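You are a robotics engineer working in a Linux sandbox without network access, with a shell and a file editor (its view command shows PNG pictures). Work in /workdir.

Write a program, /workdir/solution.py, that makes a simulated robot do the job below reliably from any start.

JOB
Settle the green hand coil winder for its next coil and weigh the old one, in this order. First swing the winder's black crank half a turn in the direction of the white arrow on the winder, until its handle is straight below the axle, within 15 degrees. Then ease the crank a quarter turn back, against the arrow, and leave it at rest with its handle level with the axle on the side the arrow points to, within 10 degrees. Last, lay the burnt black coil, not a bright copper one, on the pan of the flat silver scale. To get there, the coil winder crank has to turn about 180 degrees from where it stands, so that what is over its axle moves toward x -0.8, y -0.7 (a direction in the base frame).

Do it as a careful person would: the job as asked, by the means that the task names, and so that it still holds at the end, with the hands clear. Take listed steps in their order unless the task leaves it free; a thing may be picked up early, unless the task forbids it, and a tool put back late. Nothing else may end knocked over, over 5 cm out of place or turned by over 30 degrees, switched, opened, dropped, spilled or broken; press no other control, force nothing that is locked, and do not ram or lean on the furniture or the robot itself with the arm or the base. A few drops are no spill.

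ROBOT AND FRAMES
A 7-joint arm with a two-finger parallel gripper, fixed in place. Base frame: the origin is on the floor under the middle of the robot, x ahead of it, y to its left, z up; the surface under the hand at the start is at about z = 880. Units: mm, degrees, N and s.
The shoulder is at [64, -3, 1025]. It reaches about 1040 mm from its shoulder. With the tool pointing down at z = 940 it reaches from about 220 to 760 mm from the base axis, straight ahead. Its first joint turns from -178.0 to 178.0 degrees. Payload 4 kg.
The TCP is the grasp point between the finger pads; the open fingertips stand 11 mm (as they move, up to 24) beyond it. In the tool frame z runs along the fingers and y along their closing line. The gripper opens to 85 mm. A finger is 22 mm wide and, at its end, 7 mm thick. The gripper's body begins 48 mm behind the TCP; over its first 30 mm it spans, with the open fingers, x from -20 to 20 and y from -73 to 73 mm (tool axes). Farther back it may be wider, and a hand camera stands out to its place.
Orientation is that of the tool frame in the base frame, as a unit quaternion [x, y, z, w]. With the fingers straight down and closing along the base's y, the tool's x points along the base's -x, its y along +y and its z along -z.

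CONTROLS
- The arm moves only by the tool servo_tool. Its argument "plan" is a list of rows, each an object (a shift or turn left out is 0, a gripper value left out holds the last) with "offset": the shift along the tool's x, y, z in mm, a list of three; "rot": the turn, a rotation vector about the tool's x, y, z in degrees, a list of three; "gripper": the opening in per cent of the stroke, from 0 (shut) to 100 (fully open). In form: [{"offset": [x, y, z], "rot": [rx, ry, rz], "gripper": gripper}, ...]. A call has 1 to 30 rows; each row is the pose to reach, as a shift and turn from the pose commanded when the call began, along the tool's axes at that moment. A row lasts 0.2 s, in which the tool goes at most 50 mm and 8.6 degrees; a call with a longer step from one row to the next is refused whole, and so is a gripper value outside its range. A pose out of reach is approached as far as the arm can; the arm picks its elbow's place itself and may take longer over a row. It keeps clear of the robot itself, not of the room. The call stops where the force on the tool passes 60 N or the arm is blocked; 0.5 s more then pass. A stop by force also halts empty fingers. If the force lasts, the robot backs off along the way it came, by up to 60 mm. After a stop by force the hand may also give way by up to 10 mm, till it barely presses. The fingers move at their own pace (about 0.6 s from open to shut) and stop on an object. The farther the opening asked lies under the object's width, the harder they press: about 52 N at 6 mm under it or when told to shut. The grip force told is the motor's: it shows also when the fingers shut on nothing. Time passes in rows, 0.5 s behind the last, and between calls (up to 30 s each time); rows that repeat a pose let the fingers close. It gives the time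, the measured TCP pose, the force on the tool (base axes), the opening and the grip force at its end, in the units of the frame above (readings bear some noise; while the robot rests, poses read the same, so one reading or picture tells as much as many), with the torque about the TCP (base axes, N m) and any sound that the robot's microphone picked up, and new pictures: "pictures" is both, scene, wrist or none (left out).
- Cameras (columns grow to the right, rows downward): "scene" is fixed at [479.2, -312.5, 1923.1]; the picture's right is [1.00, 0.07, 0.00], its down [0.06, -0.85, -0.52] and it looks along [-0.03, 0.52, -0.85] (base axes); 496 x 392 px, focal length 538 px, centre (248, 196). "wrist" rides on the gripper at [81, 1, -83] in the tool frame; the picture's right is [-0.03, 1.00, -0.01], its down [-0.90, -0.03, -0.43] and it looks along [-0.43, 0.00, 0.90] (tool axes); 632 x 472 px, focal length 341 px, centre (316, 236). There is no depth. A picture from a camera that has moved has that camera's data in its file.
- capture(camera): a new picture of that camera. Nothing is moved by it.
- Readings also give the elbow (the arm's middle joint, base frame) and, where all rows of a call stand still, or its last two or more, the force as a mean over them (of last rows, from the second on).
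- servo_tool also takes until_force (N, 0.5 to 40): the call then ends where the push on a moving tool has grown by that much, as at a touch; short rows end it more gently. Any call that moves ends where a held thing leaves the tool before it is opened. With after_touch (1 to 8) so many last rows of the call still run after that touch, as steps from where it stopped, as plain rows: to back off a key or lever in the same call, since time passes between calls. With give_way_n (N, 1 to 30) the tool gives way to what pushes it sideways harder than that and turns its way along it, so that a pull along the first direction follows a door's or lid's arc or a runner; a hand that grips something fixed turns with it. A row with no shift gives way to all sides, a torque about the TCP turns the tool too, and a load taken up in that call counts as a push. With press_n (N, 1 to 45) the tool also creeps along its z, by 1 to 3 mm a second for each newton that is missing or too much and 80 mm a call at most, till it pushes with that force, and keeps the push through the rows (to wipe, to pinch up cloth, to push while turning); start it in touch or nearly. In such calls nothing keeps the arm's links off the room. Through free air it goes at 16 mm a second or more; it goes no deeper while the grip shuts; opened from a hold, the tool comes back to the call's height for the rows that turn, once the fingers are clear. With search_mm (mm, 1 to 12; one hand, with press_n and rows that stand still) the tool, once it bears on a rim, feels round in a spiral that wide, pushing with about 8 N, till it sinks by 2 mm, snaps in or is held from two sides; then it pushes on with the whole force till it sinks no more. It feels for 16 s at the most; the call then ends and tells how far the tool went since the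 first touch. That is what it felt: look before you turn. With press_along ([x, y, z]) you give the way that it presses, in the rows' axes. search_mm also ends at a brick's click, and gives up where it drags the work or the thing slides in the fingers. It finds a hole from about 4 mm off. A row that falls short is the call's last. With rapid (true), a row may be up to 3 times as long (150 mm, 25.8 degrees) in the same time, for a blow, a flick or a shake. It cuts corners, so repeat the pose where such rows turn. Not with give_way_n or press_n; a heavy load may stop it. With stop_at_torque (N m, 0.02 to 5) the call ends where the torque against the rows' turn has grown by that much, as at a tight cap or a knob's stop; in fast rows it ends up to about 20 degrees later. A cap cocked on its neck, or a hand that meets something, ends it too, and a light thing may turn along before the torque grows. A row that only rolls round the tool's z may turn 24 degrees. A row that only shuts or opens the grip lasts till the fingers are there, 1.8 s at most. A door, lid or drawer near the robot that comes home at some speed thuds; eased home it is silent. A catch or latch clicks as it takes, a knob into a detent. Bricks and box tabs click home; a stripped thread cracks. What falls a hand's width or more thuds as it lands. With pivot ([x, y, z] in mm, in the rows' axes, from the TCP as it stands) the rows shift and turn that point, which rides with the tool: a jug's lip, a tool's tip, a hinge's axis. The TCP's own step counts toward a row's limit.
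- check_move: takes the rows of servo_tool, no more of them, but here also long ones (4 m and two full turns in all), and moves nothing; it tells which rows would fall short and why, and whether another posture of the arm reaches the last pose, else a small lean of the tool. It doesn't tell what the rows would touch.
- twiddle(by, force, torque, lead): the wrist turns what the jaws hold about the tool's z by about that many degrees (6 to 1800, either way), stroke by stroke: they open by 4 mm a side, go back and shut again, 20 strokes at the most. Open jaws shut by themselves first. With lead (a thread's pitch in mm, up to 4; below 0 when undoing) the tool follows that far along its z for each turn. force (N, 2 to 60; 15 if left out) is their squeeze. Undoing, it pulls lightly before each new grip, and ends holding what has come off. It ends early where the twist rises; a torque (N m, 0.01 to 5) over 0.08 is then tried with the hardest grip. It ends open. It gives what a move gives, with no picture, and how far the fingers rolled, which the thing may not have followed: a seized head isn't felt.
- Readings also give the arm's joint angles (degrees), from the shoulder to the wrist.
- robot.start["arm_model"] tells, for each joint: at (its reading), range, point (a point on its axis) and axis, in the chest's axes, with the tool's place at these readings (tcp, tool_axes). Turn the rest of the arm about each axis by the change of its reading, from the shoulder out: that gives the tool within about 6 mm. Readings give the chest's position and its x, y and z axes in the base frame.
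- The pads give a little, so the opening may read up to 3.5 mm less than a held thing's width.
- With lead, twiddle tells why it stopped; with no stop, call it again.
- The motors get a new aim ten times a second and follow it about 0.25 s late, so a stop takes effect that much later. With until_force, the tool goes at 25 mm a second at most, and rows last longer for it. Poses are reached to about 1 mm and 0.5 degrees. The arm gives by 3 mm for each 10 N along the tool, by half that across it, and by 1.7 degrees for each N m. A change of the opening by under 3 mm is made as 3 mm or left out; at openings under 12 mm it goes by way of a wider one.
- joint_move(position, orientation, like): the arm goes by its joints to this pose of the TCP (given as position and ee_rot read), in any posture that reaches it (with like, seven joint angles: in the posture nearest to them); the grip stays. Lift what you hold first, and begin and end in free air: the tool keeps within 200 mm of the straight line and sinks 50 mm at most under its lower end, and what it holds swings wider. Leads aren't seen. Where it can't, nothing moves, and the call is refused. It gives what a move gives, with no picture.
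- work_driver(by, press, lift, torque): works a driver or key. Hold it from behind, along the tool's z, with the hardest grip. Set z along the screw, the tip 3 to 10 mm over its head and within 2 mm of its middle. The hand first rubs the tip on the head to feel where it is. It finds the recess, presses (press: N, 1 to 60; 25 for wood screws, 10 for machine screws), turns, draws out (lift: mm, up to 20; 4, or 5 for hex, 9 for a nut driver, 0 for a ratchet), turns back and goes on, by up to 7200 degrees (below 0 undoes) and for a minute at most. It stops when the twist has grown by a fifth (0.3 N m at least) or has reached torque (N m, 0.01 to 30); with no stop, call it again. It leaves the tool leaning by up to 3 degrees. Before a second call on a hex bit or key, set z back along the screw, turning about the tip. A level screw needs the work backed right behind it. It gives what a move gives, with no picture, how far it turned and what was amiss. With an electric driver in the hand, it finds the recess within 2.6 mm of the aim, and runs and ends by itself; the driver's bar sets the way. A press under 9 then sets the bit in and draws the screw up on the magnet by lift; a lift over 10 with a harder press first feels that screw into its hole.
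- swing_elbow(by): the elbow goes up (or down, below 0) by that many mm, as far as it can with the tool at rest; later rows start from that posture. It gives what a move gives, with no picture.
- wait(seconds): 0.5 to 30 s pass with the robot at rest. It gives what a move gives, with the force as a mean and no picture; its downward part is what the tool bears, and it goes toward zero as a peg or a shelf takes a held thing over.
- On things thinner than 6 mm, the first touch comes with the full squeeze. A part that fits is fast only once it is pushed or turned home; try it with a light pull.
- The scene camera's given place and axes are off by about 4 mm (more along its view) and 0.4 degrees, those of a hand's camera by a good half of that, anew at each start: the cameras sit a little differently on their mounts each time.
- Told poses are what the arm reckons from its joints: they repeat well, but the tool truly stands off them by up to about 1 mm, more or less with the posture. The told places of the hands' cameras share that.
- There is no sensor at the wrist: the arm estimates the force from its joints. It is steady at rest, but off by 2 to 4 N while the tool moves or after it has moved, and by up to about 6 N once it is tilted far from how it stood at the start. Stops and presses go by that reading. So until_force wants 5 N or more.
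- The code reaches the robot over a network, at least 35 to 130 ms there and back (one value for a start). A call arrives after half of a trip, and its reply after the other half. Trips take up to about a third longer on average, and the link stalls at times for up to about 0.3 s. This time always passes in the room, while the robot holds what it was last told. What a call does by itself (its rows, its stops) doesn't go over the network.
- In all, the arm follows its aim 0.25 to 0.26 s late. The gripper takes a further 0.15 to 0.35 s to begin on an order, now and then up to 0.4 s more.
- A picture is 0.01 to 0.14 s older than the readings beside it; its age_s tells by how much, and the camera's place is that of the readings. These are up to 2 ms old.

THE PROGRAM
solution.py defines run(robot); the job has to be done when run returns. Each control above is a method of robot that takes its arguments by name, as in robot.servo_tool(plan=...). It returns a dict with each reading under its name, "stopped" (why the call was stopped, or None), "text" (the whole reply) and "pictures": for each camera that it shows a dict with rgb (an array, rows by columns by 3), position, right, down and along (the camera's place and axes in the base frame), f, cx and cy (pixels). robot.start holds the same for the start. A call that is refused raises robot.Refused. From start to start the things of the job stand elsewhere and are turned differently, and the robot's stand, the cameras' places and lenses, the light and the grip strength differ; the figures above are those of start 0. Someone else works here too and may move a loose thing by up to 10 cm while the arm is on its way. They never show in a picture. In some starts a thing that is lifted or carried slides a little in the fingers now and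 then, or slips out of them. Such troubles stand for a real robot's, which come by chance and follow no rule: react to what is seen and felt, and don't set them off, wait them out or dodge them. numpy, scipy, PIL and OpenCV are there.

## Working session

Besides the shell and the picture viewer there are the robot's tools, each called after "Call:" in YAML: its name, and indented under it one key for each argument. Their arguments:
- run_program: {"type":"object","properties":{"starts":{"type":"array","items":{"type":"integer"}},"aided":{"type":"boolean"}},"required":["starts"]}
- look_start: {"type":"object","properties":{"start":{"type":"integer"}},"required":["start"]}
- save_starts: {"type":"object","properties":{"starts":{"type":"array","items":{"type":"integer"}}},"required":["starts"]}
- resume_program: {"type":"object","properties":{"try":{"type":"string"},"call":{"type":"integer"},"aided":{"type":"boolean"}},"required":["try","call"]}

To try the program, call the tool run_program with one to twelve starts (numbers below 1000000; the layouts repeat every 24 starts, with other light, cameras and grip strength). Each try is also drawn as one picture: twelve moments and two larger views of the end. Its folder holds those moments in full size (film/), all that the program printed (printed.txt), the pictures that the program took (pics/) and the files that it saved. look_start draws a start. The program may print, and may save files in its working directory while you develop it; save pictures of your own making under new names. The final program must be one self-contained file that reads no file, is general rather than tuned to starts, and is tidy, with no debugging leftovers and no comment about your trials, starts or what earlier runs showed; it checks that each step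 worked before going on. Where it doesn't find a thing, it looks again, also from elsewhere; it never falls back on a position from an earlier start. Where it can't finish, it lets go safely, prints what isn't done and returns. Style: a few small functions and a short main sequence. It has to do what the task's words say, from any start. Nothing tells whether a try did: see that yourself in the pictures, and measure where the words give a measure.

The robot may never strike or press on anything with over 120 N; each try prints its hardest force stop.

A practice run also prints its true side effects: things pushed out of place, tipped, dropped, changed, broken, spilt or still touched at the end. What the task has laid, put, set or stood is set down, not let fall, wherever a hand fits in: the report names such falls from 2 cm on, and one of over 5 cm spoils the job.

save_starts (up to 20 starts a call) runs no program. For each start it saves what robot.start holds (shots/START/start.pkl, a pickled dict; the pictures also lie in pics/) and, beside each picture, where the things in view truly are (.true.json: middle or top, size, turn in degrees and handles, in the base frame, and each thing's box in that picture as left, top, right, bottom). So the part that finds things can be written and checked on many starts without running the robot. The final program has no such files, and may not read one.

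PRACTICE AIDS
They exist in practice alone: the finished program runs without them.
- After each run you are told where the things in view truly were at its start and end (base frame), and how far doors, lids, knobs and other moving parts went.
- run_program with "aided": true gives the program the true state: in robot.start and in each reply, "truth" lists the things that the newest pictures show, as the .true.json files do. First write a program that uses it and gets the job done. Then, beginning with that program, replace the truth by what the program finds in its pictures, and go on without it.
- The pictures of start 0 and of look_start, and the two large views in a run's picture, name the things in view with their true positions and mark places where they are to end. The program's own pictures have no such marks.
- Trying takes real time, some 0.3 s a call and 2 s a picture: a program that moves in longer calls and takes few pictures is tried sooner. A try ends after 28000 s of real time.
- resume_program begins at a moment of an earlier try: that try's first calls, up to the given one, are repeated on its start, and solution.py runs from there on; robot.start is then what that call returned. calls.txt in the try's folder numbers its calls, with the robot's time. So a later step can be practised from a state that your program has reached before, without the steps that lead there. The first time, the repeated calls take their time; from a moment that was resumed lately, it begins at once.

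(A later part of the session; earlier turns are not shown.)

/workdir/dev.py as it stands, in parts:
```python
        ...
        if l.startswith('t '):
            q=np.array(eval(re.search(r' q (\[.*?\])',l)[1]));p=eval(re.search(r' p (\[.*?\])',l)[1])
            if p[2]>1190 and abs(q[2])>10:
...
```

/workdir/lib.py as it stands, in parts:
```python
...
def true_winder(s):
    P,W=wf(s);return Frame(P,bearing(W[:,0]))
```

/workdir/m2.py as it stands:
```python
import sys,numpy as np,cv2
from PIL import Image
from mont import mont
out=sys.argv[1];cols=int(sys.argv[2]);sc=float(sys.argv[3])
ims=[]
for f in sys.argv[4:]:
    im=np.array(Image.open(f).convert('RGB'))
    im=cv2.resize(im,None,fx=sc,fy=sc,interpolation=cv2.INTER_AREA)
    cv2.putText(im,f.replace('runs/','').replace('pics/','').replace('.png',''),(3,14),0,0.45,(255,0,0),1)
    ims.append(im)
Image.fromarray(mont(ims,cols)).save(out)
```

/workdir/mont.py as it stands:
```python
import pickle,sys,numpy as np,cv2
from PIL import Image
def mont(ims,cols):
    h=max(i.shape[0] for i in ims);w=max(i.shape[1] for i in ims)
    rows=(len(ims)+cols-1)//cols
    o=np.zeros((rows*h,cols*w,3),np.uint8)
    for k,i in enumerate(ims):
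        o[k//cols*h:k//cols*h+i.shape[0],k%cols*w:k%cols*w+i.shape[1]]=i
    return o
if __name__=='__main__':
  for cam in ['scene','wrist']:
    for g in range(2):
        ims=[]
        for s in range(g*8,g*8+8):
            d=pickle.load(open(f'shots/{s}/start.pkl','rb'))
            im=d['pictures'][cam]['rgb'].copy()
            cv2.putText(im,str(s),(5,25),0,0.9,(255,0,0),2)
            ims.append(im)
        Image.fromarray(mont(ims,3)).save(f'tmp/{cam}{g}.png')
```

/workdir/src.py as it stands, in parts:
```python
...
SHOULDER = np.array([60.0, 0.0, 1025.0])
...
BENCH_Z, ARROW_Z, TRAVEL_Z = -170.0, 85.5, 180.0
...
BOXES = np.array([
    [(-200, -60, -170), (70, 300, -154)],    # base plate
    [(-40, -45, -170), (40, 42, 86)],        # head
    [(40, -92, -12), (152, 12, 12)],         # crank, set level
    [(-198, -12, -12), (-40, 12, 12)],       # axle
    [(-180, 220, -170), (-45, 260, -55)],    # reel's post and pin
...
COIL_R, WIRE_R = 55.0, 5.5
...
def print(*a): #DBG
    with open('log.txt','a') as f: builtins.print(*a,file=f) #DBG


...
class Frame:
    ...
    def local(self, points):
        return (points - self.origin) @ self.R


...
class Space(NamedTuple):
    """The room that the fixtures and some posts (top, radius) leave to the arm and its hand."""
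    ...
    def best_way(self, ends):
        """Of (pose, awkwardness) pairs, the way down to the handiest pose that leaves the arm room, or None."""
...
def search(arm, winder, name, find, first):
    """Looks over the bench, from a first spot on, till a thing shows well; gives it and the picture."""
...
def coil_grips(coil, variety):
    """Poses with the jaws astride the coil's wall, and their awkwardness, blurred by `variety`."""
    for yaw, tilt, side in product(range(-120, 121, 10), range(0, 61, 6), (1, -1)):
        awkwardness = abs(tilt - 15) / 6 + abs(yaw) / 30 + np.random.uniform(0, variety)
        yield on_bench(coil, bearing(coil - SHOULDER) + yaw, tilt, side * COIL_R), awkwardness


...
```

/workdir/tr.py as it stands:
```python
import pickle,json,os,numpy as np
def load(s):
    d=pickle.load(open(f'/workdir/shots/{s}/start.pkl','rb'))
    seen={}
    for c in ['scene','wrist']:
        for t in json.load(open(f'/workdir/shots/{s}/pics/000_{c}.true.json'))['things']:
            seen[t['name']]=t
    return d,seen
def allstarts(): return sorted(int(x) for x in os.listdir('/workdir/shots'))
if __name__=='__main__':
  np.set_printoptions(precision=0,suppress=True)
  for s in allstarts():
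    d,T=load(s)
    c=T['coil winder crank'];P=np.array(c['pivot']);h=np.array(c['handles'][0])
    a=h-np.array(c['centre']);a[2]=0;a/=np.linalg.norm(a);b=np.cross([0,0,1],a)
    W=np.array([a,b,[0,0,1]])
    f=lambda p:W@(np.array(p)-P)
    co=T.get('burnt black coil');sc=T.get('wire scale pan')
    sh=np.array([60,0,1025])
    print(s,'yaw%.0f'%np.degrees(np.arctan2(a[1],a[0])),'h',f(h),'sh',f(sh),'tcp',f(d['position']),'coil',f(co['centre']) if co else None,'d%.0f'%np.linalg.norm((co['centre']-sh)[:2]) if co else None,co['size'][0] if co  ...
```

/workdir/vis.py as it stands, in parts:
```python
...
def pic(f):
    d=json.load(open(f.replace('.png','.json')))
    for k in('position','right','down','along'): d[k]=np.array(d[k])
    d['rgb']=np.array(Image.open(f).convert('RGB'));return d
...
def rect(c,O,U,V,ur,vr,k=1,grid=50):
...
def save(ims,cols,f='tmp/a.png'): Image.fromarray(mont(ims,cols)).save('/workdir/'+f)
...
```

```bash
cd /workdir && sed -n 420,900p src.py
```

```text
    def note(self, reply):
        self.reply = reply
        self.p, self.R = np.array(reply["position"]), Rotation.from_quat(reply["ee_rot"]).as_matrix()
        print('t',reply['t'],'p',reply['position'],'q',reply['joint angles'],'F',reply['force'],'M',reply['moment'],'g',reply['grip_width'],reply['grasp_force'],reply['stopped']); [print('NOTE',l) for l in reply['text'].splitlines() if 'leant' in l or 'heard' in l or 'sound' in l] #DBG

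    def follow(self, *poses, step=35, **options):
        """Goes through the poses on straight lines and slows down at the end; tells whether it got there."""
        start = (self.p, self.R)
        rows = [row for leg in zip([start, *poses], poses) for row in between(*leg, step)]
        rows[-1:] = between(*[start, *rows][-2:], 10)
        for batch in (rows[i:i + 30] for i in range(0, len(rows), 30)):
            plan = [{"offset": ((p - self.p) @ self.R).tolist(), "rot": spin(self.R, R).tolist()} for p, R in batch]
            self.note(self.robot.servo_tool(plan=plan, **options))
            p, R = batch[-1]
            print('   err %.1f %.1f'%(norm(p-self.p),norm(spin(self.R,R))),posture(p,R).round(), self.reply['text'].replace('\n',' ') if norm(p-self.p)>8 and not self.reply['stopped'] else '') #DBG
            if self.reply["stopped"] or norm(p - self.p) > 12 or norm(spin(self.R, R)) > 5:
                return False
        return True

    def go(self, *poses, step=25):
        if not self.follow(*poses, step=step):
            raise Trouble("the arm was held up on its way")

    def by_joints(self, p, R):
        """Takes a pose with the elbow as upright as may be; tells whether there was a way."""
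        try:
            self.note(self.robot.joint_move(position=p.tolist(), like=posture(p, R).tolist(),
                                            orientation=Rotation.from_matrix(R).as_quat().tolist()))
        except self.robot.Refused:
            print('REFUSED') #DBG
            return False
        return True

    def unwind(self, p, R):
        """Unrolls the wrist and takes a pose by the joints."""
        roll = self.reply["joint angles"][6]
        self.follow(*[(self.p, self.R @ turn(Z, roll * part)) for part in (0.5, 1)])
        if not self.by_joints(p, R):
            self.follow((p, R))
            self.by_joints(p, R)

    def travel(self, p, R):
        """Goes to a pose through free air, pitching the hand to stay in reach, and sets the elbow upright."""
        if not self.follow(*[eased(*pose) for pose in between((self.p, self.R), (p, R), 35)[:-1]], (p, R)):
            if self.reply["stopped"]:
                raise Trouble("the arm met something")
            print('UNWIND') #DBG
            self.unwind(p, R)
            self.go((p, R))
        _, _, swivel, _, _, wrist_bend, _ = self.reply["joint angles"]
        if abs(swivel) > 10 and not (wrist_bend > 0 and self.by_joints(p, R)):
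            print('SWING') #DBG
            self.note(self.robot.swing_elbow(by=150))

    def come_over(self, way):
        """Follows a way down as far as its last pose but one."""
        self.travel(*way[0])
        self.go(*way[1:-1])

    def touch_down(self, p, R):
        """Lowers the hand through a pose till it meets something."""
        self.follow((p + 22 * Z, R), (p - 15 * Z, R), step=3, until_force=7)
        print('TOUCH %.1f/%d'%(self.p[2]-p[2],self.reply["joint angles"][2])) #DBG

    def jaws(self, opening):
        self.opening = opening
        self.note(self.robot.servo_tool(plan=[{"gripper": min(100, opening / 0.85)}]))

    def slipped(self):
        return "left the tool" in str(self.reply["stopped"])

    def holds(self):
        return self.reply["grip_width"] > self.opening + 2 and not self.slipped()

    def picture(self, camera="wrist"):
        return self.robot.capture(camera=camera)["pictures"][camera]

    def look(self, p, R):
        self.travel(p, R)
        return self.picture()


@contextmanager
def attempt(arm, winder):
    """However an attempt goes, it ends with any load set down and the open hand raised."""
    try:
        yield
    except Trouble as trouble:
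        print(f"Attempt broken off: {trouble}.")
    finally:
        if arm.holds():
            arm.touch_down(winder(*winder.local(arm.p)[:2], BENCH_Z + 20), arm.R)
            arm.jaws(arm.reply["grip_width"] + 18)
        arm.follow(*way_down(winder, arm.p, arm.R)[::-1], step=25)
        arm.jaws(85)


# ---- The crank ----

def crank_views(winder):
    """Two poses from which the hand's camera sees both the arrow and the handle."""
    def view(x, lean, roll):
        return winder(*turn(X, roll) @ [x, -8, 90] + ARROW_Z * Z), winder.R @ turn(X, roll) @ turn(Y, lean) @ DOWN

    rolls = range(0, 31, 5)
    return [first_in_reach(view(x, lean, roll) for x, lean in ((30, -25), (42, -14), (50, -6)) for roll in rolls),
            first_in_reach(view(110, 0, roll) for roll in reversed(rolls))]


def glances(arm):
    """Pictures of the bench: those at hand, then new ones with the arm elsewhere."""
    yield from arm.robot.start["pictures"].values()
    for way in (0, -45, 45):
        arm.unwind(*eased(turn(Z, way) @ [420, 0, 1300], turn(Z, way) @ DOWN))
        yield from map(arm.picture, ("scene", "wrist"))


def locate_winder(arm):
    """The winder's frame, from a first sight of its arrow and two close views of it."""
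    for rough in filter(None, map(find_arrow, glances(arm))):
        views = crank_views(Frame(rough(0, 0, -ARROW_Z), rough.yaw))
        arm.unwind(*views[0])
        pics = [arm.look(*view) for view in views]
        arrows = [find_arrow(pic) for pic in pics]
        if all(arrows):
            middle = meeting_point([pic["position"] for pic in pics], [arrow.origin for arrow in arrows])
            print('WINDER',(middle - ARROW_Z * Z).round(1).tolist(),bearing(sum(arrow.R @ X for arrow in arrows))) #DBG
            return Frame(middle - ARROW_Z * Z, bearing(sum(arrow.R @ X for arrow in arrows)))
    raise Trouble("the winder is nowhere to be seen")


def handle_pose(winder, angle, roll, lean):
    return winder(*turn(X, angle) @ [HANDLE_GRIP, 0, CRANK_R]), winder.R @ turn(X, roll) @ turn(Y, lean) @ DOWN


def way_to_handle(winder, angle):
    """Poses that lead from above to where the fingers stand astride the handle."""
    def way(roll, lean):
        p, R = handle_pose(winder, angle, roll, lean)
        near = p - 45 * R @ Z
        return [(winder(*winder.local(near)[:2], 140), R), (near, R), (p, R)]

    return max((way(roll, lean) for roll in (0, 10, 20, 30) for lean in (10, 0)),
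               key=lambda poses: min(12, *(slack(*pose) for pose in poses)))


def plan_stroke(winder, begin, end):
    """The least strained arc on which the hand turns with the handle from one angle to another."""
    strokes = [[handle_pose(winder, a, roll + a - (begin + end) / 2, lean) for a in np.linspace(begin, end, 12)]
               for roll in range(-30, 41, 5) for lean in (15, 30)]
    return max(strokes, key=lambda poses: min(slack(*pose) for pose in poses))


def swing(arm, winder, begin, end):
    """Turns the crank by its handle, taking a new grip for each short stroke."""
    stops = np.linspace(begin, end, int(abs(end - begin) / 50) + 2)
    over, *down = way_to_handle(winder, begin)
    arm.travel(*over)
    arm.jaws(45)
    arm.go(*down)
    for first, *arc in (plan_stroke(winder, a, b) for a, b in zip(stops, stops[1:])):
        arm.go(first)
        arm.jaws(2 * HANDLE_R - 3)
        stuck = not arm.follow(*arc) and not arm.slipped()
        arm.jaws(45)
        if stuck:
            break
    _, y, z = winder.local(arm.p)
    arm.go(*way_to_handle(winder, bearing([z, -y]))[::-1])


def set_crank(arm, winder, goal, within):
    """Turns the crank till it is seen to rest within so many degrees of an angle."""
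    for tries_left in reversed(range(5)):
        angle = crank_angle([arm.look(*view) for view in crank_views(winder)[::-1]], winder)
        if abs(angle - goal) < within:
            return
        if tries_left:
            with attempt(arm, winder):
                swing(arm, winder, angle, goal)
    raise Trouble("the crank doesn't come to rest where it should")


# ---- The coil ----

def view_of(winder, spot):
    """A pose from which the hand's camera looks down on a spot, as steeply as there is room for."""
    def view(slant):
        sight = turn(Z, bearing(spot - SHOULDER)) @ DOWN @ turn(Y, slant)
        R = sight @ turn(Y, 19)
        return spot + sight @ Z * 480 / sight[2, 2] - R @ EYE, R

    return max(map(view, sorted(range(-30, 65, 5), key=abs)), key=lambda pose: min(40, Space(winder).room(pose)))


def search(arm, winder, name, find, first):
    """Looks over the bench, from a first spot on, till a thing shows well; gives it and the picture."""
    for spot in [first] + [winder(x, y, BENCH_Z) for x, y in SURVEY]:
        for _ in range(3):
            pic = arm.look(*view_of(winder, spot))
            thing = find(pic, winder)
            if thing is None:
                break
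            if norm(thing.origin - spot) < 70:
                return thing, pic
            spot = thing.origin
    raise Trouble(f"the {name} is nowhere to be seen")


def coil_close_up(arm, winder, coil):
    """Makes sure from close by, where the fingers hide a part of it, that the coil is still there."""
    seen = find_coil(arm.picture(), winder, least=0.2)
    if seen is None or norm((seen.origin - coil)[:2]) > 20:
        raise Trouble("the coil has moved")
    return seen.origin


def carry(arm, space, p, R):
    """Brings a load close over a pose; where the way is barred, takes it back."""
    way = space.way_across((arm.p, arm.R), (p + 40 * Z, R))
    if not arm.follow(*way, step=30):
        if arm.holds():
            arm.follow(*way[np.argmin([norm(q - arm.p) for q, _ in way])::-1])
        raise Trouble("the load didn't get to its place")


def on_bench(point, way, tilt, aside=0):
    """The pose with the fingertips on the bench beside a point, and the hand tilted to reach along a way."""
    R = turn(Z, way) @ DOWN @ turn(Y, tilt)
    return point - R @ [-min(8, tilt / 4), aside, 19], R


def coil_grips(coil, variety):
    """Poses with the jaws astride the coil's wall, and their awkwardness, blurred by `variety`."""
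    for yaw, tilt, side in product(range(-120, 121, 10), range(0, 61, 6), (1, -1)):
        awkwardness = abs(tilt - 15) / 6 + abs(yaw) / 30 + np.random.uniform(0, variety)
        yield on_bench(coil, bearing(coil - SHOULDER) + yaw, tilt, side * COIL_R), awkwardness


def pick_up(arm, winder, coil, way):
    """Pinches the coil's wall; gives the coil's middle as it is held."""
    arm.jaws(32)
    arm.come_over(way)
    seen = coil_close_up(arm, winder, coil)
    p, R = way[-1]
    arm.touch_down(p + seen - coil, R)
    arm.jaws(0)
    if not arm.holds():
        raise Trouble("the fingers missed the coil")
    return np.array([*coil_close_up(arm, winder, seen)[:2], seen[2]])


def bring_to_pan(arm, space, coil, pan):
    """Brings the held coil level over the middle of the pan, following the scale if it has been moved."""
    ahead = (bearing(pan.origin - SHOULDER) - bearing(arm.R @ X) + 180) % 360 - 180
    turns = {yaw: turn(Z, ahead + yaw) for yaw in range(-120, 121, 10)}
    way = space.best_way(((pan(0, 0, WIRE_R) + T @ (arm.p - coil), T @ arm.R), abs(yaw) / 30 + abs(ahead + yaw) / 60)
                         for yaw, T in turns.items())
    if way is None:
        raise Trouble("the pan is out of reach")
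    carry(arm, space.loaded(arm, [coil + COIL_R * turn(Z, a) @ X for a in range(0, 360, 15)], 8), *way[-1])
    seen = find_pan(arm.picture(), space.winder, least=0.3) or pan
    shift = seen(*-PAN) - pan(*-PAN)
    if 12 < norm(shift) < 130:
        print('SHIFT',shift.round()) #DBG
        arm.go((arm.p + shift, arm.R))


def nearer_place(space, coil, farthest):
    """The place nearest to the robot to which the coil can slide without meeting anything."""
    def merit(place):
        return 10 * min(30, *space.gaps(np.linspace(coil, place, 12)[3:]) - COIL_R) - norm(place - SHOULDER)

    return max((coil + length * turn(Z, bearing(SHOULDER - coil) + way) @ X
                for length in range(80, farthest + 1, 20) for way in range(-80, 81, 5)), key=merit)


def drag(arm, space, tip, goal):
    """Slides a tip that stands in the coil over the bench; the hand rises about it on the way."""
    shift = (goal - tip) * [1, 1, 0]
    shift += 35 * unit(shift)
    rises = {part: turn(np.cross(shift, Z), part / 10) for part in np.linspace(0, 1, 24)}
    track = [(tip + part * shift + T @ (arm.p - tip), T @ arm.R) for part, T in rises.items()]
    print('DRAG',space.winder.local(goal).round(),[round(space.room(t)) for t in track[::3]]) #DBG
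    arm.follow(*takewhile(lambda pose: space.room(pose) > 10, track))


def hook_nearer(arm, space, coil):
    """Draws the coil nearer with the shut fingertips; tells whether it lay within their reach."""
    goal = nearer_place(space, coil, 180)
    tip = coil + 28 * unit(goal - coil)
    way = space.best_way((on_bench(tip, bearing(coil - SHOULDER) + yaw, tilt), tilt / 20)
                         for yaw in range(-50, 51, 10) for tilt in range(20, 63, 3))
    if way:
        with attempt(arm, space.winder):
            arm.jaws(0)
            arm.come_over(way)
            coil_close_up(arm, space.winder, coil)
            arm.touch_down(*way[-1])
            arm.go((arm.p + 2 * Z, arm.R))
            drag(arm, space, arm.p + arm.R @ [-11, 0, 24], goal)
    return way is not None


def take_brush(arm, space, brush):
    """Grips the brush by its ferrule, lightly, with the hand nearly in line with the handle."""
    way = space.best_way((on_bench(brush(4 - TIP_TO_FERRULE, 0, -3), brush.yaw, tilt), -tilt / 4)
                         for tilt in range(2, 59, 4))
    if way is None:
        raise Trouble("the brush is out of reach")
    arm.jaws(70)
    arm.come_over(way)
    arm.touch_down(*way[-1])
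    for opening in (48, 45, 0):
        if not arm.holds() or arm.reply["grasp_force"] < 10:
            arm.jaws(opening)
    if not arm.holds():
        raise Trouble("the fingers missed the brush")


def rake_poses(arm, brush, tip, way):
    """Poses that set the held brush's tip on a point, slanting down along a way, and their awkwardness."""
    for yaw, pitch, roll in product(range(-40, 41, 10), range(30, 51, 5), range(-150, 151, 15)):
        T = turn(Z, way + yaw) @ turn(Y, pitch) @ turn(X, roll) @ brush.R.T
        yield (tip + T @ (arm.p - brush.origin), T @ arm.R), abs(yaw) / 20 + abs(roll) / 60 - pitch / 2


def rake_nearer(arm, space, coil):
    """Rakes a coil that is beyond the fingers' reach nearer with the brush, and puts the brush back."""
    winder, raked = space.winder, False
    home = brush = search(arm, winder, "brush", find_brush, winder(*SURVEY[2], BENCH_Z))[0]
    taken = [(home(-x, 0, 0), 25) for x in np.linspace(0, BRUSH_LENGTH, 6)]
    goal = nearer_place(Space(winder, [*space.posts, *taken]), coil, 240)
    tip = coil + 10 * unit(goal - coil) - 2 * WIRE_R * Z
    for _ in range(12):
        with attempt(arm, winder):
            take_brush(arm, space, brush)
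            back = home(*brush.local(arm.p)), home.R @ brush.R.T @ arm.R
            laden = space.loaded(arm, [brush(-x, 0, 0) for x in np.linspace(0, BRUSH_LENGTH, 12)], 12)
            way = None if raked else space.above(0).best_way(rake_poses(arm, brush, tip, bearing(coil - goal)))
            if way:
                carry(arm, laden, *way[-1])
                arm.follow(way[-1], step=3, until_force=7)
                arm.picture() #DBG
                drag(arm, space, tip, goal)
                arm.picture() #DBG
                raked = True
            carry(arm, laden, *back)
        brush = search(arm, winder, "brush", find_brush, home.origin)[0]
        if raked and all(norm(brush(-x, 0, 0) - home(-x, 0, 0)) < 35 for x in (0, BRUSH_LENGTH)):
            return
    raise Trouble("the brush isn't back in its place" if raked else "the coil is out of reach")


def space_around(coil, pic, winder):
    """The space in which to take the coil; the base plate is no obstacle when the coil lies on it."""
    cup, place = find_cup(pic, winder), winder.local(coil)
    on_plate = norm((place - np.clip(place, *BOXES[0]))[:2]) < 15
    return Space(winder, [(cup.origin, CUP_R)] if cup else [], BOXES[1:] if on_plate else BOXES)


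def weigh_coil(arm, winder):
    """Moves the black coil till it is seen to lie on the middle of the pan."""
    pan, coil = (Frame(winder(x, y, BENCH_Z), 0) for x, y in SURVEY[:2])
    for tries in range(20):
        pan, _ = search(arm, winder, "scale", find_pan, pan.origin)
        coil, pic = search(arm, winder, "black coil", find_coil, coil.origin)
        if norm(pan.local(coil.origin)[:2]) < 10:
            print('DONE', pan.local(coil.origin).round(1)) #DBG
            return
        space = space_around(coil.origin, pic, winder)
        way = space.best_way(coil_grips(coil.origin, min(8, 3 * tries)))
        if way:
            with attempt(arm, winder):
                bring_to_pan(arm, space, pick_up(arm, winder, coil.origin, way), pan)
                coil = pan
        elif not hook_nearer(arm, space, coil.origin):
            if norm(coil.origin - SHOULDER) < 950:
                raise Trouble("there is no room to take the coil")
            rake_nearer(arm, space, coil.origin)
    raise Trouble("the coil doesn't come to lie on the pan")


def run(robot):
    arm = Arm(robot)
    steps = [("swing the crank half a turn", set_crank, 180, 7),
             ("ease the crank a quarter turn back", set_crank, 90, 4),
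             ("lay the black coil on the scale", weigh_coil),
             ("see that the crank is still level", set_crank, 90, 6)]
    try:
        winder = locate_winder(arm)
        while steps:
            _, step, *goal = steps[0]
            step(arm, winder, *goal)
            steps.pop(0)
    except (Trouble, robot.Refused) as trouble:
        print(f"Stopped: {trouble}. Not done: {'; '.join(step[0] for step in steps)}.")
```

```bash
cd /workdir && ls runs | tail -12 && cat dr.py && python3 dr.py 040 | cut -c1-260
```

```text
038_start1026
038_start1035
038_start1048
038_start268
039_start1011
039_start1015
039_start1016
039_start1025
040_start1009
040_start1010
040_start1019
040_start1023
import sys,glob,re
for d in sorted(glob.glob('/workdir/runs/'+sys.argv[1]+'*'),key=lambda d:int(d.split('start')[-1])):
    o=[];n=0;t=0
    f=lambda l:','.join('%d'%float(x) for x in re.search(r'\[(.*?)\]',l)[1].split())
    for l in open(d+'/log.txt'):
        if l.startswith('t '):
            t=l.split()[1].split('.')[0]
            if 'left the tool' in l: o.append('LOST')
            elif 'stopped' in l and 'as much as was asked' not in l: o.append('STOP@'+t+l.split('stopped')[1][10:60])
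        elif l.startswith('   err'):
            if 'out of reach' in l: o.append('SHORT@'+t+re.search(r'\(row[^;]*',l)[0][7:30])
        elif l.startswith('COIL'): c=l;n+=1
        elif l.startswith('SCALE'): n=0
        elif l.startswith('CUP'): o.append('→'+f(c).rsplit(',',1)[0]+('(%d looks)'%n if n>3 else '')+('(c%s)'%c.split()[1] if float(c.split()[1])<.6 else ''))
        elif l.startswith('DROP'): o.append('D'+f(l))
        elif l.startswith('WAY'):
            w=min(eval(re.search(r'\[.*\]',l)[0]))
            if w<20:o.append('W%d'%w)
        elif l.startswith(('DRAG','DONE')): o.append(l[:4])
        elif l.startswith('Attempt'):
            if 'drop' not in l and not(o and o[-1]=='LOST'): o.append('<'+l.strip()[24:40]+'@'+t+'>')
        elif not l.startswith(('WINDER','ACROSS','TRUE','ARROW','TOUCH','HANDLE','BRUSH','NOTE heard: thud','SWING')): o.append(re.sub(' +',' ',l.strip())[:70]+'@'+t)
    print(d.split('start')[-1]+':',' '.join(o))
1009: →-284,382 D-92,378,-8 →-108,384 D46,266,-26 →2,414 D112,289,-106 →110,308 D153,256,-106 →150,266 DONE →312,50 →-290,384 D-207,375,-27 →-226,374 D-46,378,-111 →-58,382 D38,299,-26 →58,426 D122,328,-106 →128,344 DONE →312,52 →-292,384 D-69,376,-109 →-96,38
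1010: →-274,272 D-138,383,-25 →-182,392 <coil has moved.@118> →-100,396 W15 D-184,377,-9 →-224,376 D18,362,-27 →20,376 W8 W-6 Stopped there is no room to take the coil@225
1019: →-268,46 <coil has moved.@78> →-282,-32 D-254,218,6 →-270,188 D-185,382,-25 →-210,404 D-161,375,54 →-202,374 D-116,386,-39 →-172,438 DONE →316,50 →-272,50 D-261,130,-106 →-270,84 D-254,211,12 →-286,230 D-232,384,-90 →-254,352 D-207,375,-26 →-230,374 DONE
1023: →-258,340 <coil has moved.@102> →-308,396 D-92,375,-6 →-110,378 D-27,323,13 →30,408 D149,288,-106 →136,310 D187,249,-106 →184,274 DONE →410,24 →-260,350 D-69,375,-6 →-94,378 D88,251,-106 →64,282 D180,201,-106 →174,208 D213,184,-106 →190,204 DONE →408,22 
```

```bash
cd /workdir && cat lib.py an.py ed.py; ls shots | tr '\n' ' '; ls runs/040*1010* runs/040*1010*/pics | tr '\n' ' '
```

```text
exec(open('/workdir/src.py').read()); del print
from vis import wf,load,allstarts,save,runs,pic
import sys,re,glob,json,os
np.set_printoptions(precision=0,suppress=True,linewidth=200)
def true_winder(s):
    P,W=wf(s);return Frame(P,bearing(W[:,0]))
import sys,glob,re
for d in sorted(glob.glob('/workdir/runs/'+sys.argv[1]+'*'),key=lambda d:int(d.split('start')[-1])):
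    o=[];j3=0;F=0
    for l in open(d+'/log.txt'):
        if l.startswith('t '):
            q=eval(re.search(r' q (\[.*?\])',l)[1]);j3=max(j3,abs(q[2]))
            if q[5]<0 and 'FLIP' not in o: o.append('FLIP')
            if 'left the tool' in l: o.append('LOST@'+l.split()[1])
            elif 'stopped' in l and 'as much as was asked' not in l: o.append('STOP@'+l.split()[1]+l.split('stopped')[1][:50])
        elif l.startswith('   err'):
            if 'out of reach' in l: o.append('SHORT:'+re.search(r'\(row[^;]*',l)[0][:30])
        elif l.startswith('HANDLE'): o.append('H%.0f'%(float(l.split('ang ')[1].split()[0])%360))
        elif l.startswith('WAY'): o.append('W%d'%min(eval(re.search(r'\[.*\]',l)[0])))
        elif l.startswith('DRAG'): o.append('DRAG')
        elif l.startswith('DONE'): o.append('DONE')
        elif l.startswith('Attempt'): o.append('<'+l.strip()[24:40]+'>')
        elif l.startswith('TOUCH'): o.append('T'+l.split()[1])
        elif not l.startswith(('WINDER','ACROSS','TRUE','ARROW','COIL','SCALE','CUP','BRUSH','NOTE heard: thud')): o.append(re.sub(' +',' ',l.strip())[:90])
    print(d.split('start')[-1]+': j%d'%j3,' '.join(o[1:]))
import re
def sub(f,a,b,n=1):
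    s=open(f).read(); assert a in s,(f,a); open(f,'w').write(s.replace(a,b,n))
def subf(f,name,new):
    s=open(f).read()
    i=s.index('\ndef %s('%name)+1; j=re.search(r'\n\n\n|\Z',s[i:]).start()+i
    open(f,'w').write(s[:i]+new.strip('\n')+(s[j:] if j<len(s) else '\n'))
0 1 10 11 12 13 14 15 16 17 18 19 2 20 21 22 23 24 25 28 3 34 4 5 52 6 7 76 8 9 runs/040_start1010: calls.txt film film.png log.txt pics printed.txt solution.py  runs/040_start1010/pics: 000_scene.json 000_scene.png 000_wrist.json 000_wrist.png 005_wrist.json 005_wrist.png 008_wrist.json 008_wrist.png 010_wrist.json 010_wrist.png 012_wrist.json 012_wrist.png 034_wrist.json 034_wrist.png 036_wrist.json 036_wrist.png 040_wrist.json 040_wrist.png 044_wrist.json 044_wrist.png 046_wrist.json 046_wrist.png 050_wrist.json 050_wrist.png 055_wrist.json 055_wrist.png 059_wrist.json 059_wrist.png 070_wrist.json 070_wrist.png 074_wrist.json 074_wrist.png 076_wrist.json 076_wrist.png 081_wrist.json 081_wrist.png 088_wrist.json 088_wrist.png 092_wrist.json 092_wrist.png 094_wrist.json 094_wrist.png 100_wrist.json 100_wrist.png 104_wrist.json 104_wrist.png 114_wrist.json 114_wrist.png 117_wrist.json 117_wrist.png 120_wrist.json 120_wrist.png 124_wrist.json 124_wrist.png 128_wrist.json 128_wrist.png 137_wrist.json 137_wrist.png 141_wrist.json 141_wrist.png 143_wrist.json 143_wrist.png 
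```

```bash
cd /workdir && python3 m2.py /tmp/a.png 2 1 runs/040_start1010/pics/143_wrist.png $(ls runs/040_start1010/film/* | tail -1); cat vis.py | head -40; cat shots/23/pics/*scene.true.json | python3 -c "
import json,sys
for t in json.load(sys.stdin): print(t)" | cut -c1-250
```

```text
import json,numpy as np,cv2,glob,os,re
from PIL import Image
from tr import load,allstarts
from mont import mont
Z=np.array([0,0,1.])
def pic(f):
    d=json.load(open(f.replace('.png','.json')))
    for k in('position','right','down','along'): d[k]=np.array(d[k])
    d['rgb']=np.array(Image.open(f).convert('RGB'));return d
def wf(s):
    d,T=load(s if os.path.exists(f'/workdir/shots/{s}') else s%24)
    c=T['coil winder crank'];P=np.array(c['pivot']);h=np.array(c['handles'][0])
    a=h-np.array(c['centre']);a[2]=0;a/=np.linalg.norm(a);b=np.cross([0,0,1],a)
    return P,np.array([a,b,Z]).T
def proj(c,X):
    d=X-c['position'];z=d@c['along']
    z=np.where(z>1,z,np.nan)
    return np.stack([c['cx']+c['f']*(d@c['right'])/z,c['cy']+c['f']*(d@c['down'])/z],-1)-.5
def rect(c,O,U,V,ur,vr,k=1,grid=50):
    u=np.arange(ur[0],ur[1],1/k);v=np.arange(vr[1],vr[0],-1/k)
    X=O+u[None,:,None]*U+v[:,None,None]*V
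    m=np.nan_to_num(proj(c,X),nan=-9).astype(np.float32)
    im=cv2.remap(c['rgb'],m[...,0],m[...,1],cv2.INTER_LINEAR)
    if grid:
        o=im.copy()
        for g in range(-2000,2000,grid):
            x=int((g-ur[0])*k);y=int((vr[1]-g)*k)
            cv2.line(o,(x,0),(x,9999),(255,255,0));cv2.line(o,(0,y),(9999,y),(255,255,0))
        im=cv2.addWeighted(im,.75,o,.25,0)
        for g in range(-2000,2000,grid):
            x=int((g-ur[0])*k);y=int((vr[1]-g)*k)
            cv2.putText(im,str(g),(x,10),0,.35,(255,0,0));cv2.putText(im,str(g),(0,y),0,.35,(255,0,0))
    return im
def save(ims,cols,f='tmp/a.png'): Image.fromarray(mont(ims,cols)).save('/workdir/'+f)
def runs(pat='runs/00[567]_start*'):
    for d in sorted(glob.glob('/workdir/'+pat),key=lambda d:int(d.split('start')[-1])):
        fs=sorted(glob.glob(d+'/pics/*_wrist.png'))
        if len(fs)>3: yield int(d.split('start')[-1]),d,fs
time_s
things
```

View /tmp/a.png

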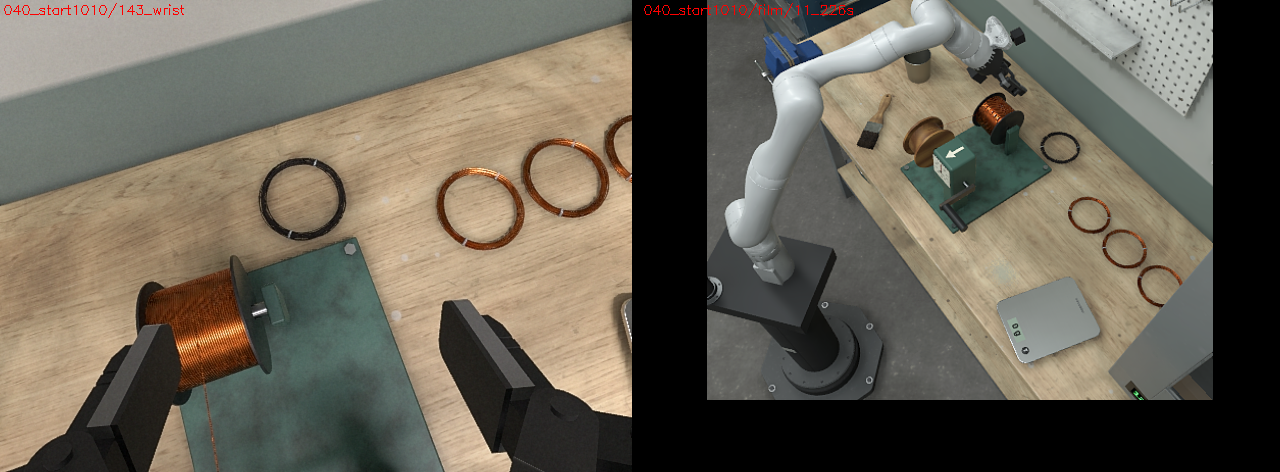

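```bash
cd /workdir && nproc && cat > dz.py <<'E'
from lib import *
import builtins, lib
from multiprocessing import Pool
def f(a):
    s,x,y=a
    w=true_winder(s); c=w(x,y,BENCH_Z+WIRE_R)
    place=w.local(c); on=norm((place - np.clip(place, *BOXES[0]))[:2]) < 15
    if on: c=c+16*Z
    sp=Space(w,[],BOXES[1:] if on else BOXES)
    out=[]
    lib.print=lambda *a: out.append(a)
    sp.best_way(coil_grips(c,0))
    return min(out[-1][1])
if __name__=='__main__':
  xs=range(-300,261,40); ys=(430,400,370,340,300,260)
  with Pool() as P:
    for s in map(int,sys.argv[1:]):
        r=np.array(P.map(f,[(s,x,y) for y in ys for x in xs])).reshape(len(ys),-1)
        w=true_winder(s)
        print('layout',s,'shoulder at',w.local(SHOULDER)); print('    ',' '.join('%4d'%x for x in xs))
        for y,row in zip(ys,r): print(y,' ',' '.join('%4s'%(v if v<=13 else '.') for v in row))
E
time python3 dz.py 2 17 16; python3 -c "
from lib import *
for s in range(24): print(s,true_winder(s).local(SHOULDER),end='; ')"
```

```text
2
layout 2 shoulder at [-202. -498.  -25.]
     -300 -260 -220 -180 -140 -100  -60  -20   20   60  100  140  180  220  260
430      .    .    .    .    .   13  -12  -11  -20  -24  -31  -40  -40  -40  -40
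400      .    .    .    .    .   12   -4    3   -2   -9  -22  -29  -23  -30  -40
370      .    .    .    .    .    5   -8    5    8    6   -6   -4   -8   -4   -9
340      .    .    .    .   13  -17    0    6    5    7    7    4    4   13    3
300      .    .    .    .    5  -20   -7    .    .    .    .    .    .    .    .
260      .    .    .    .   -9  -20   -1    .    .    .    .    .    .    .    .
layout 17 shoulder at [-113. -389.  -25.]
     -300 -260 -220 -180 -140 -100  -60  -20   20   60  100  140  180  220  260
430      .    .    .    .    .    .    .    .    .    .    .    .    .    .    .
400      .    .    .    .    .    .    .    .    .    .    .    .    .    .    .
370      .    .    .    .    .    .    .    .    .    .    .    .    .    .    .
340      .    .    .    .    .    8    .    .    .    .    .    .    .    .    .
300      .    .    .    .    6   -3    .    .    .    .    .    .    .    .    .
260      .    .    .    .   -9  -14    .    .    .    .    .    .    .    .    .
layout 16 shoulder at [  92. -341.  -30.]
     -300 -260 -220 -180 -140 -100  -60  -20   20   60  100  140  180  220  260
430      .    .    .    .    .    .    .    .    .    .    .    .    .    .    .
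400      .    .    .    .    .    .    .    .    .    .   13   13   13    .    .
370      .    .    .    .    .    .    .    .    .    .    .    .    .    .    .
340      .    .    .    .   12    .    .    .    .    .    .    .    .    .    .
300      .    .    .    .    1    8    .    .    .    .    .    .    .    .    .
260      .    .    .    .  -11   -8    .    .    .    .    .    .    .    .    .
0 [  47. -406.  -25.]; 1 [ -42. -390.  -16.]; 2 [-202. -498.  -25.]; 3 [ 163. -319.  -19.]; 4 [ 222. -505.  -23.]; 5 [-103. -398.  -22.]; 6 [  35. -478.  -26.]; 7 [ -79. -400.  -31.]; 8 [ -18. -394.  -23.]; 9 [ 199. -231.  -34.]; 10 [ 120. -396.  -30.]; 11 [ -67. -486.  -21.]; 12 [ -66. -468.  -27.]; 13 [  34. -331.  -24.]; 14 [ 308. -295.  -19.]; 15 [ 143. -345.  -24.]; 16 [  92. -341.  -30.]; 17 [-113. -389.  -25.]; 18 [ 190. -238.  -34.]; 19 [ 103. -660.  -21.]; 20 [ -19. -388.  -25.]; 21 [  57. -390.  -30.]; 22 [  70. -434.  -26.]; 23 [ -80. -591.  -25.]; 
real	0m35.451s
user	1m6.337s
sys	0m0.155s
```

```bash
cd /workdir && cat rt.py; sed -e 's/xs=range(-300,261,40); ys=(430,400,370,340,300,260)/xs=range(-260,221,40); ys=(410,375,340,130)/' dz.py > dz2.py; time python3 dz2.py 2 4 5 6 7 11 12 19 22 23 14 10 | grep -v '^     -260'
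```

```text
from lib import *
import lib,builtins,time
class A: pass
out=[]
lib.print=lambda *a: out.append(a)
for f in sorted(glob.glob('/workdir/runs/03[45]*/log.txt'))[int(sys.argv[1])::2]:
    L=open(f).read().splitlines();s=int(f.split('start')[1][:4])
    i=[k for k,l in enumerate(L) if l.startswith('ACROSS')][0]
    g=lambda k:np.array(re.search(r'\[(.*?)\]',[l for l in L[:i] if l.startswith(k)][-1])[1].split(),float)
    w=true_winder(s);coil=w(*g('COIL')[:2],-164.5);pan=Frame(w(*g('SCALE')),0)
    cupc=float([l for l in L[:i] if l.startswith('CUP')][-1].split()[1])
    space=Space(w,[(w(*g('CUP')),CUP_R)] if cupc>.25 else [])
    way=space.best_way(coil_grips(coil,0));arm=A();arm.p,arm.R=way[-1]
    class Done(Exception):pass
    def carry(arm,space,p,R):
        space.way_across((arm.p,arm.R),(p+40*Z,R));raise Done
    lib.carry=carry;out.clear();t=time.time()
    try: bring_to_pan(arm,space,coil,pan)
    except Done: pass
    R=[a for a in out if a[0]=='ACROSS'];b=min(R,key=lambda a:a[1]);b2=min([a for a in R if a[2]==2],key=lambda a:a[1])
    builtins.print(s%24,'%.0fs'%(time.time()-t),*b[1:-1],' '.join(map(str,b[-1])),*(('| behind',)+b2[1:-1] if b is not b2 else ()))
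layout 2 shoulder at [-202. -498.  -25.]
410      .    .    .    .    .    1   -3   -6  -12  -25  -33  -22  -29
375      .    .    .    .    5   -6    6    7    3   -7   -9  -12   -5
340      .    .    .   13  -17    0    6    5    7    7    4    4   13
130      .    .    .    .    3    .    .    .    .    .    .    .    .
layout 4 shoulder at [ 222. -505.  -23.]
410    -40  -40  -40  -20    0    .    .    .    .    .    .    .    .
375    -40  -40  -31   -2   11    .    .    .    .    .    .    .    .
340    -40  -40  -28  -22    6    .    .    .    .    .    .    .    .
130      .    .    .    .    2    .    .    .    .    .    .    .    .
layout 5 shoulder at [-103. -398.  -22.]
410      .    .    .    .    .    .    .    .    .    .    .    .    .
375      .    .    .    .    .    .    .    .    .    .    .    .    .
340      .    .    .    .    5    .    .    .    .    .    .    .    .
130      .    .    .    .    2    .    .    .    .    .    .    .    .
layout 6 shoulder at [  35. -478.  -26.]
410     10    0   -3  -14   -8    5    .    .    .    .    .    .    .
375      .    .    .   -6    1   12    .    .    .    .    .    .    .
340      .    .    .   -2    6    .    .    .    .    .    .    .    .
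130      .    .    .    .    4    .    .    .    .    .    .    .    .
layout 7 shoulder at [ -79. -400.  -31.]
410      .    .    .    .    .    .    .    .    .    .    .    .    .
375      .    .    .    .    .    .    .    .    .    .    .    .    .
340      .    .    .    .    5    .    .    .    .    .    .    .    .
130      .    .    .    .    4    .    .    .    .    .    .    .    .
layout 11 shoulder at [ -67. -486.  -21.]
410      .    .    .    .    4    0    0    0   13    .    .    .    .
375      .    .    .    .    2    8    .    .    .    .    .    .    .
340      .    .    .    5  -10   12    .    .    .    .    .    .    .
130      .    .    .    .    4    .    .    .    .    .    .    .    .
layout 12 shoulder at [ -66. -468.  -27.]
410      .    .    .    .    2    9    9    7    .    .    .    .    .
375      .    .    .    .    3    .    .    .    .    .    .    .    .
340      .    .    .   13   -8    .    .    .    .    .    .    .    .
130      .    .    .    .    4    .    .    .    .    .    .    .    .
layout 19 shoulder at [ 103. -660.  -21.]
410    -40  -40  -40  -40  -40  -40  -40  -40  -40  -40  -40  -40  -40
375    -40  -40  -40  -40  -40  -40  -40  -40  -40  -40  -40  -40  -40
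340    -40  -40  -40  -40  -40  -40  -40  -40  -32  -40  -18   -1   12
130      .    .    .    5    6    .    .    .    .    .    .    .    .
layout 22 shoulder at [  70. -434.  -26.]
410      .    .   13    7    .    .    .    .    .    .    .    .    .
375      .    .    .    6    .    .    .    .    .    .    .    .    .
340      .    .    .    3    .    .    .    .    .    .    .    .    .
130      .    .    .    .    .    .    .    .    .    .    .    .    .
layout 23 shoulder at [ -80. -591.  -25.]
410    -40  -30  -40  -40  -40  -40  -40  -31  -40  -40  -40  -40  -40
375      .   13   -6  -17  -40  -29  -32  -26  -19  -18  -14  -23  -33
340      .    .   11  -15  -40  -25  -18   -9   -1    0    8    0   -4
130      .    .    .    .    4    .    .    .    .    .    .    .    .
layout 14 shoulder at [ 308. -295.  -19.]
410      .    .    .    .    .    .    .   10   10   10   10   10    .
375      .    .    .    .    .    .    .    .    .    .    .    .    .
340      .    .   13   11    .    .    .    .    .    .    .    .    .
130      .    .    .    .    .    .    .    .    .    .    .    .    .
layout 10 shoulder at [ 120. -396.  -30.]
410      .    .   13    .    .    .    .    .    .    .    .    .    .
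375      .    .    .    .    .    .    .    .    .    .    .    .    .
340      .    .    .    7    .    .    .    .    .    .    .    .    .
130      .    .    .    .    .    .    .    .    .    .    .    .    .
real	1m30.168s
user	2m49.710s
sys	0m0.264s
```

```bash
cd /workdir && python3 - <<'E'
from lib import *
for s in range(24):
    w=true_winder(s); d,T=load(s)
    if s==0: print(list(T))
    print(s,[ (k[:7],w.local(np.array(v.get('centre',v.get('top')))).round()[:2].astype(int).tolist()) for k,v in T.items() if 'coil' in k and 'winder' not in k or 'scale' in k])
E
```

```text
['coil winder crank', 'burnt black coil', 'wire scale pan', 'turn counter hand', 'winder wire reel']
0 [('burnt b', [-160, 414]), ('wire sc', [414, 122])]
1 [('burnt b', [-284, 381]), ('wire sc', [314, 52]), ('wire sc', [351, -59]), ('wire sc', [311, 34])]
2 [('burnt b', [-274, 273]), ('wire sc', [413, 6])]
3 [('burnt b', [-155, 373]), ('wire sc', [413, 105])]
4 [('burnt b', [-448, 387]), ('wire sc', [314, 47]), ('wire sc', [383, -47]), ('wire sc', [317, 30])]
5 [('burnt b', [-283, 354]), ('wire sc', [354, 46])]
6 [('burnt b', [-342, 224]), ('wire sc', [316, 37])]
7 [('burnt b', [-224, 404]), ('wire sc', [403, 107])]
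8 [('burnt b', [-297, 343]), ('wire sc', [308, 43]), ('wire sc', [374, -54]), ('wire sc', [310, 25])]
9 [('burnt b', [-246, 370]), ('wire sc', [391, 119])]
10 [('burnt b', [-297, 436]), ('wire sc', [410, 135])]
11 [('burnt b', [-266, 38]), ('wire sc', [316, 52]), ('wire sc', [357, -58])]
12 [('burnt b', [-273, 265]), ('wire sc', [403, 11])]
13 [('burnt b', [-311, 397]), ('wire sc', [407, 154])]
14 [('burnt b', [-142, 392]), ('wire sc', [405, 130])]
15 [('burnt b', [-257, 333]), ('wire sc', [406, 19]), ('wire sc', [407, 0])]
16 [('burnt b', [-234, 350]), ('wire sc', [404, 108]), ('wire sc', [440, -5]), ('wire sc', [401, 90])]
17 [('burnt b', [-294, 284]), ('wire sc', [398, 128])]
18 [('burnt b', [-260, 379]), ('wire sc', [311, 31]), ('wire sc', [305, 14])]
19 [('burnt b', [-268, -12]), ('wire sc', [323, 56])]
20 [('burnt b', [-290, 328]), ('wire sc', [405, 164])]
21 [('burnt b', [-278, 292]), ('wire sc', [431, 38])]
22 [('burnt b', [-372, 419]), ('wire sc', [409, 95]), ('wire sc', [493, 12]), ('wire sc', [414, 77])]
23 [('burnt b', [-262, 157]), ('wire sc', [390, 6])]
```

```bash
cd /workdir && cat > sl.py <<'E'
from lib import *
for f in sorted(glob.glob('/workdir/runs/0[234]*/log.txt')):
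    L=open(f).read().splitlines(); s=int(re.search(r'start(\d+)',f)[1]); w=true_winder(s)
    T=[(i,l) for i,l in enumerate(L) if l.startswith('t ')]
    o=[]
    for k,(i,l) in enumerate(T):
        if 'left the tool' in l:
            P=lambda l:w.local(np.array(eval(re.search(r' p (\[.*?\])',l)[1])))
            j=k-1
            while j>0 and float(T[j-1][1].split(' g ')[1].split()[1])>5: j-=1
            nxt=[x for x in L[i:] if x.startswith('COIL') and float(x.split()[1])>.4][:1]
            o.append('%.1fs w%s %s→%s lands %s'%(float(l.split()[1])-float(T[j][1].split()[1]),T[j][1].split(' g ')[1].split()[0],P(T[j][1]).astype(int)[:2],P(l).astype(int),nxt and re.search(r'\[.*\]',nxt[0])[0]))
    for x in o: print(f.split('/')[-2],re.sub(r'\s+',' ',x))
E
python3 sl.py | grep -v ' w[2-5][0-9]' | tail -50
```

```text
025_start4 2.8s w13.2 [-362 217]→[-341 222 -18] lands [-332. 246. -164.]
026_start34 2.8s w11.9 [-299 396]→[-262 382 -24] lands [-318. 380. -164.]
026_start34 5.6s w12.5 [-351 329]→[ 5 329 -31] lands [ 26. 370. -164.]
033_start124 4.2s w11.2 [-346 214]→[-284 234 100] lands [-266. 264. -164.]
034_start1008 3.3s w13.2 [-217 413]→[-238 386 -19] lands [-214. 410. -164.]
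034_start1008 2.5s w11.6 [-269 395]→[-224 386 -33] lands [-222. 430. -164.]
034_start1015 2.2s w13.2 [-277 388]→[-255 377 -25] lands [-232. 402. -164.]
034_start1015 6.9s w13.2 [-279 377]→[ 73 234 -26] lands [ 128. 246. -164.]
034_start1017 5.7s w10.9 [-288 334]→[ 11 330 -36] lands [ 40. 354. -164.]
034_start1018 9.6s w12.8 [-340 229]→[159 176 -85] lands [ 176. 178. -164.]
035_start1026 7.2s w13.3 [-372 292]→[ 34 169 35] lands [ 122. 142. -156.]
035_start1027 7.1s w13.1 [-316 -36]→[-307 -34 0] lands [-306. -14. -164.]
035_start1030 2.5s w13.2 [-343 236]→[-335 238 -40] lands [-322. 268. -164.]
035_start1030 6.8s w10.8 [-328 307]→[ 57 319 -83] lands [ 104. 354. -164.]
038_start1011 2.0s w12.0 [-114 414]→[-113 414 -48] lands [-134. 380. -164.]
038_start1011 5.4s w10.8 [-94 417]→[107 291 -78] lands [ 64. 292. -164.]
038_start1022 6.9s w10.4 [-94 424]→[277 227 -87] lands [ 188. 234. -164.]
038_start1022 2.3s w14.1 [134 223]→[188 201 -86] lands [ 200. 260. -164.]
038_start1025 2.3s w13.7 [-367 324]→[-338 317 -86] lands [-340. 378. -164.]
038_start1025 2.7s w10.8 [-379 329]→[-310 313 -86] lands [-308. 362. -164.]
038_start1025 3.4s w14.0 [-355 321]→[-304 285 32] lands [-338. 302. -164.]
038_start1025 6.7s w14.0 [-382 258]→[-11 209 30] lands [ 16. 214. -155.]
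038_start1026 2.8s w11.8 [242 76]→[247 37 -77] lands [ 286. 58. -146.]
038_start1026 2.8s w14.1 [241 1]→[243 6 -39] lands [ 286. -2. -155.]
039_start1011 1.6s w11.2 [-113 414]→[-113 415 -125] lands [-144. 376. -164.]
039_start1011 9.9s w12.0 [-84 412]→[-83 412 -59] lands []
039_start1015 14.4s w10.8 [-285 400]→[-285 399 -116] lands [-230. 408. -164.]
039_start1025 3.7s w12.2 [-346 271]→[-346 271 -89] lands [-300. 296. -164.]
```

```bash
cd /workdir && python3 dr.py 040 | tail -1; cat runs/040_start1023/printed.txt | head; grep -n '^t ' runs/040_start1023/log.txt | awk '{for(i=1;i<=NF;i++) if($i=="g" && $(i+2)>10 && $(i+1)<30) printf "%s:%s ", $2,$(i+1)}'; python3 - <<'E'
from lib import *
import lib
lib.print=lambda *a:0
w=true_winder(1023);ims=[]
for f in sorted(glob.glob('runs/040_start1023/pics/*wrist.png'))[8:]:
    p=pic(f)
    from vis import rect
    im=rect(p,w(0,0,-164),w.R[:,0],w.R[:,1],(0,520),(100,480),k=.5,grid=0)
    if (im.sum(-1)>0).mean()>.85 and w.local(p['position'])[2]>200:
        cv2.putText(im,f[-13:-10],(0,12),0,.5,(255,0,0));ims.append(im)
print(len(ims));save(ims[:30],5)
E
```

```text
1023: →-258,340 <coil has moved.@102> →-308,396 D-92,375,-6 →-110,378 D-27,323,13 →30,408 D149,288,-106 →136,310 D187,249,-106 →184,274 DONE →410,24 →-260,350 D-69,375,-6 →-94,378 D88,251,-106 →64,282 D180,201,-106 →174,208 D213,184,-106 →190,204 DONE →408,22 →-262,348 D0,375,-46 →-18,378 D59,316,-106 →76,302 D116,274,-106 →110,280 D180,225,-106 →160,244 DONE
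33.8:21.6 36.6:21.6 41.7:21.6 44.5:21.6 136.7:12.7 143.3:12.7 184.8:12.0 189.8:12.0 222.1:12.0 228.2:12.0 266.8:13.2 270.6:13.2 298.6:13.2 305.4:13.2 309.3:13.2 346.7:12.7 357.2:12.7 361.2:12.7 365.3:12.7 402.2:10.8 407.4:10.8 445.5:10.8 451.4:10.8 483.6:14.4 487.7:14.4 517.7:13.9 521.3:13.9 546.9:13.2 553.5:13.2 558.0:13.2 595.8:13.2 605.8:13.2 609.8:13.2 613.8:13.2 651.0:10.3 656.6:10.3 694.7:12.5 698.4:11.5 730.9:13.2 734.1:12.7 763.9:13.7 767.4:13.2 795.8:13.7 801.7:13.7 806.3:13.7 9
```

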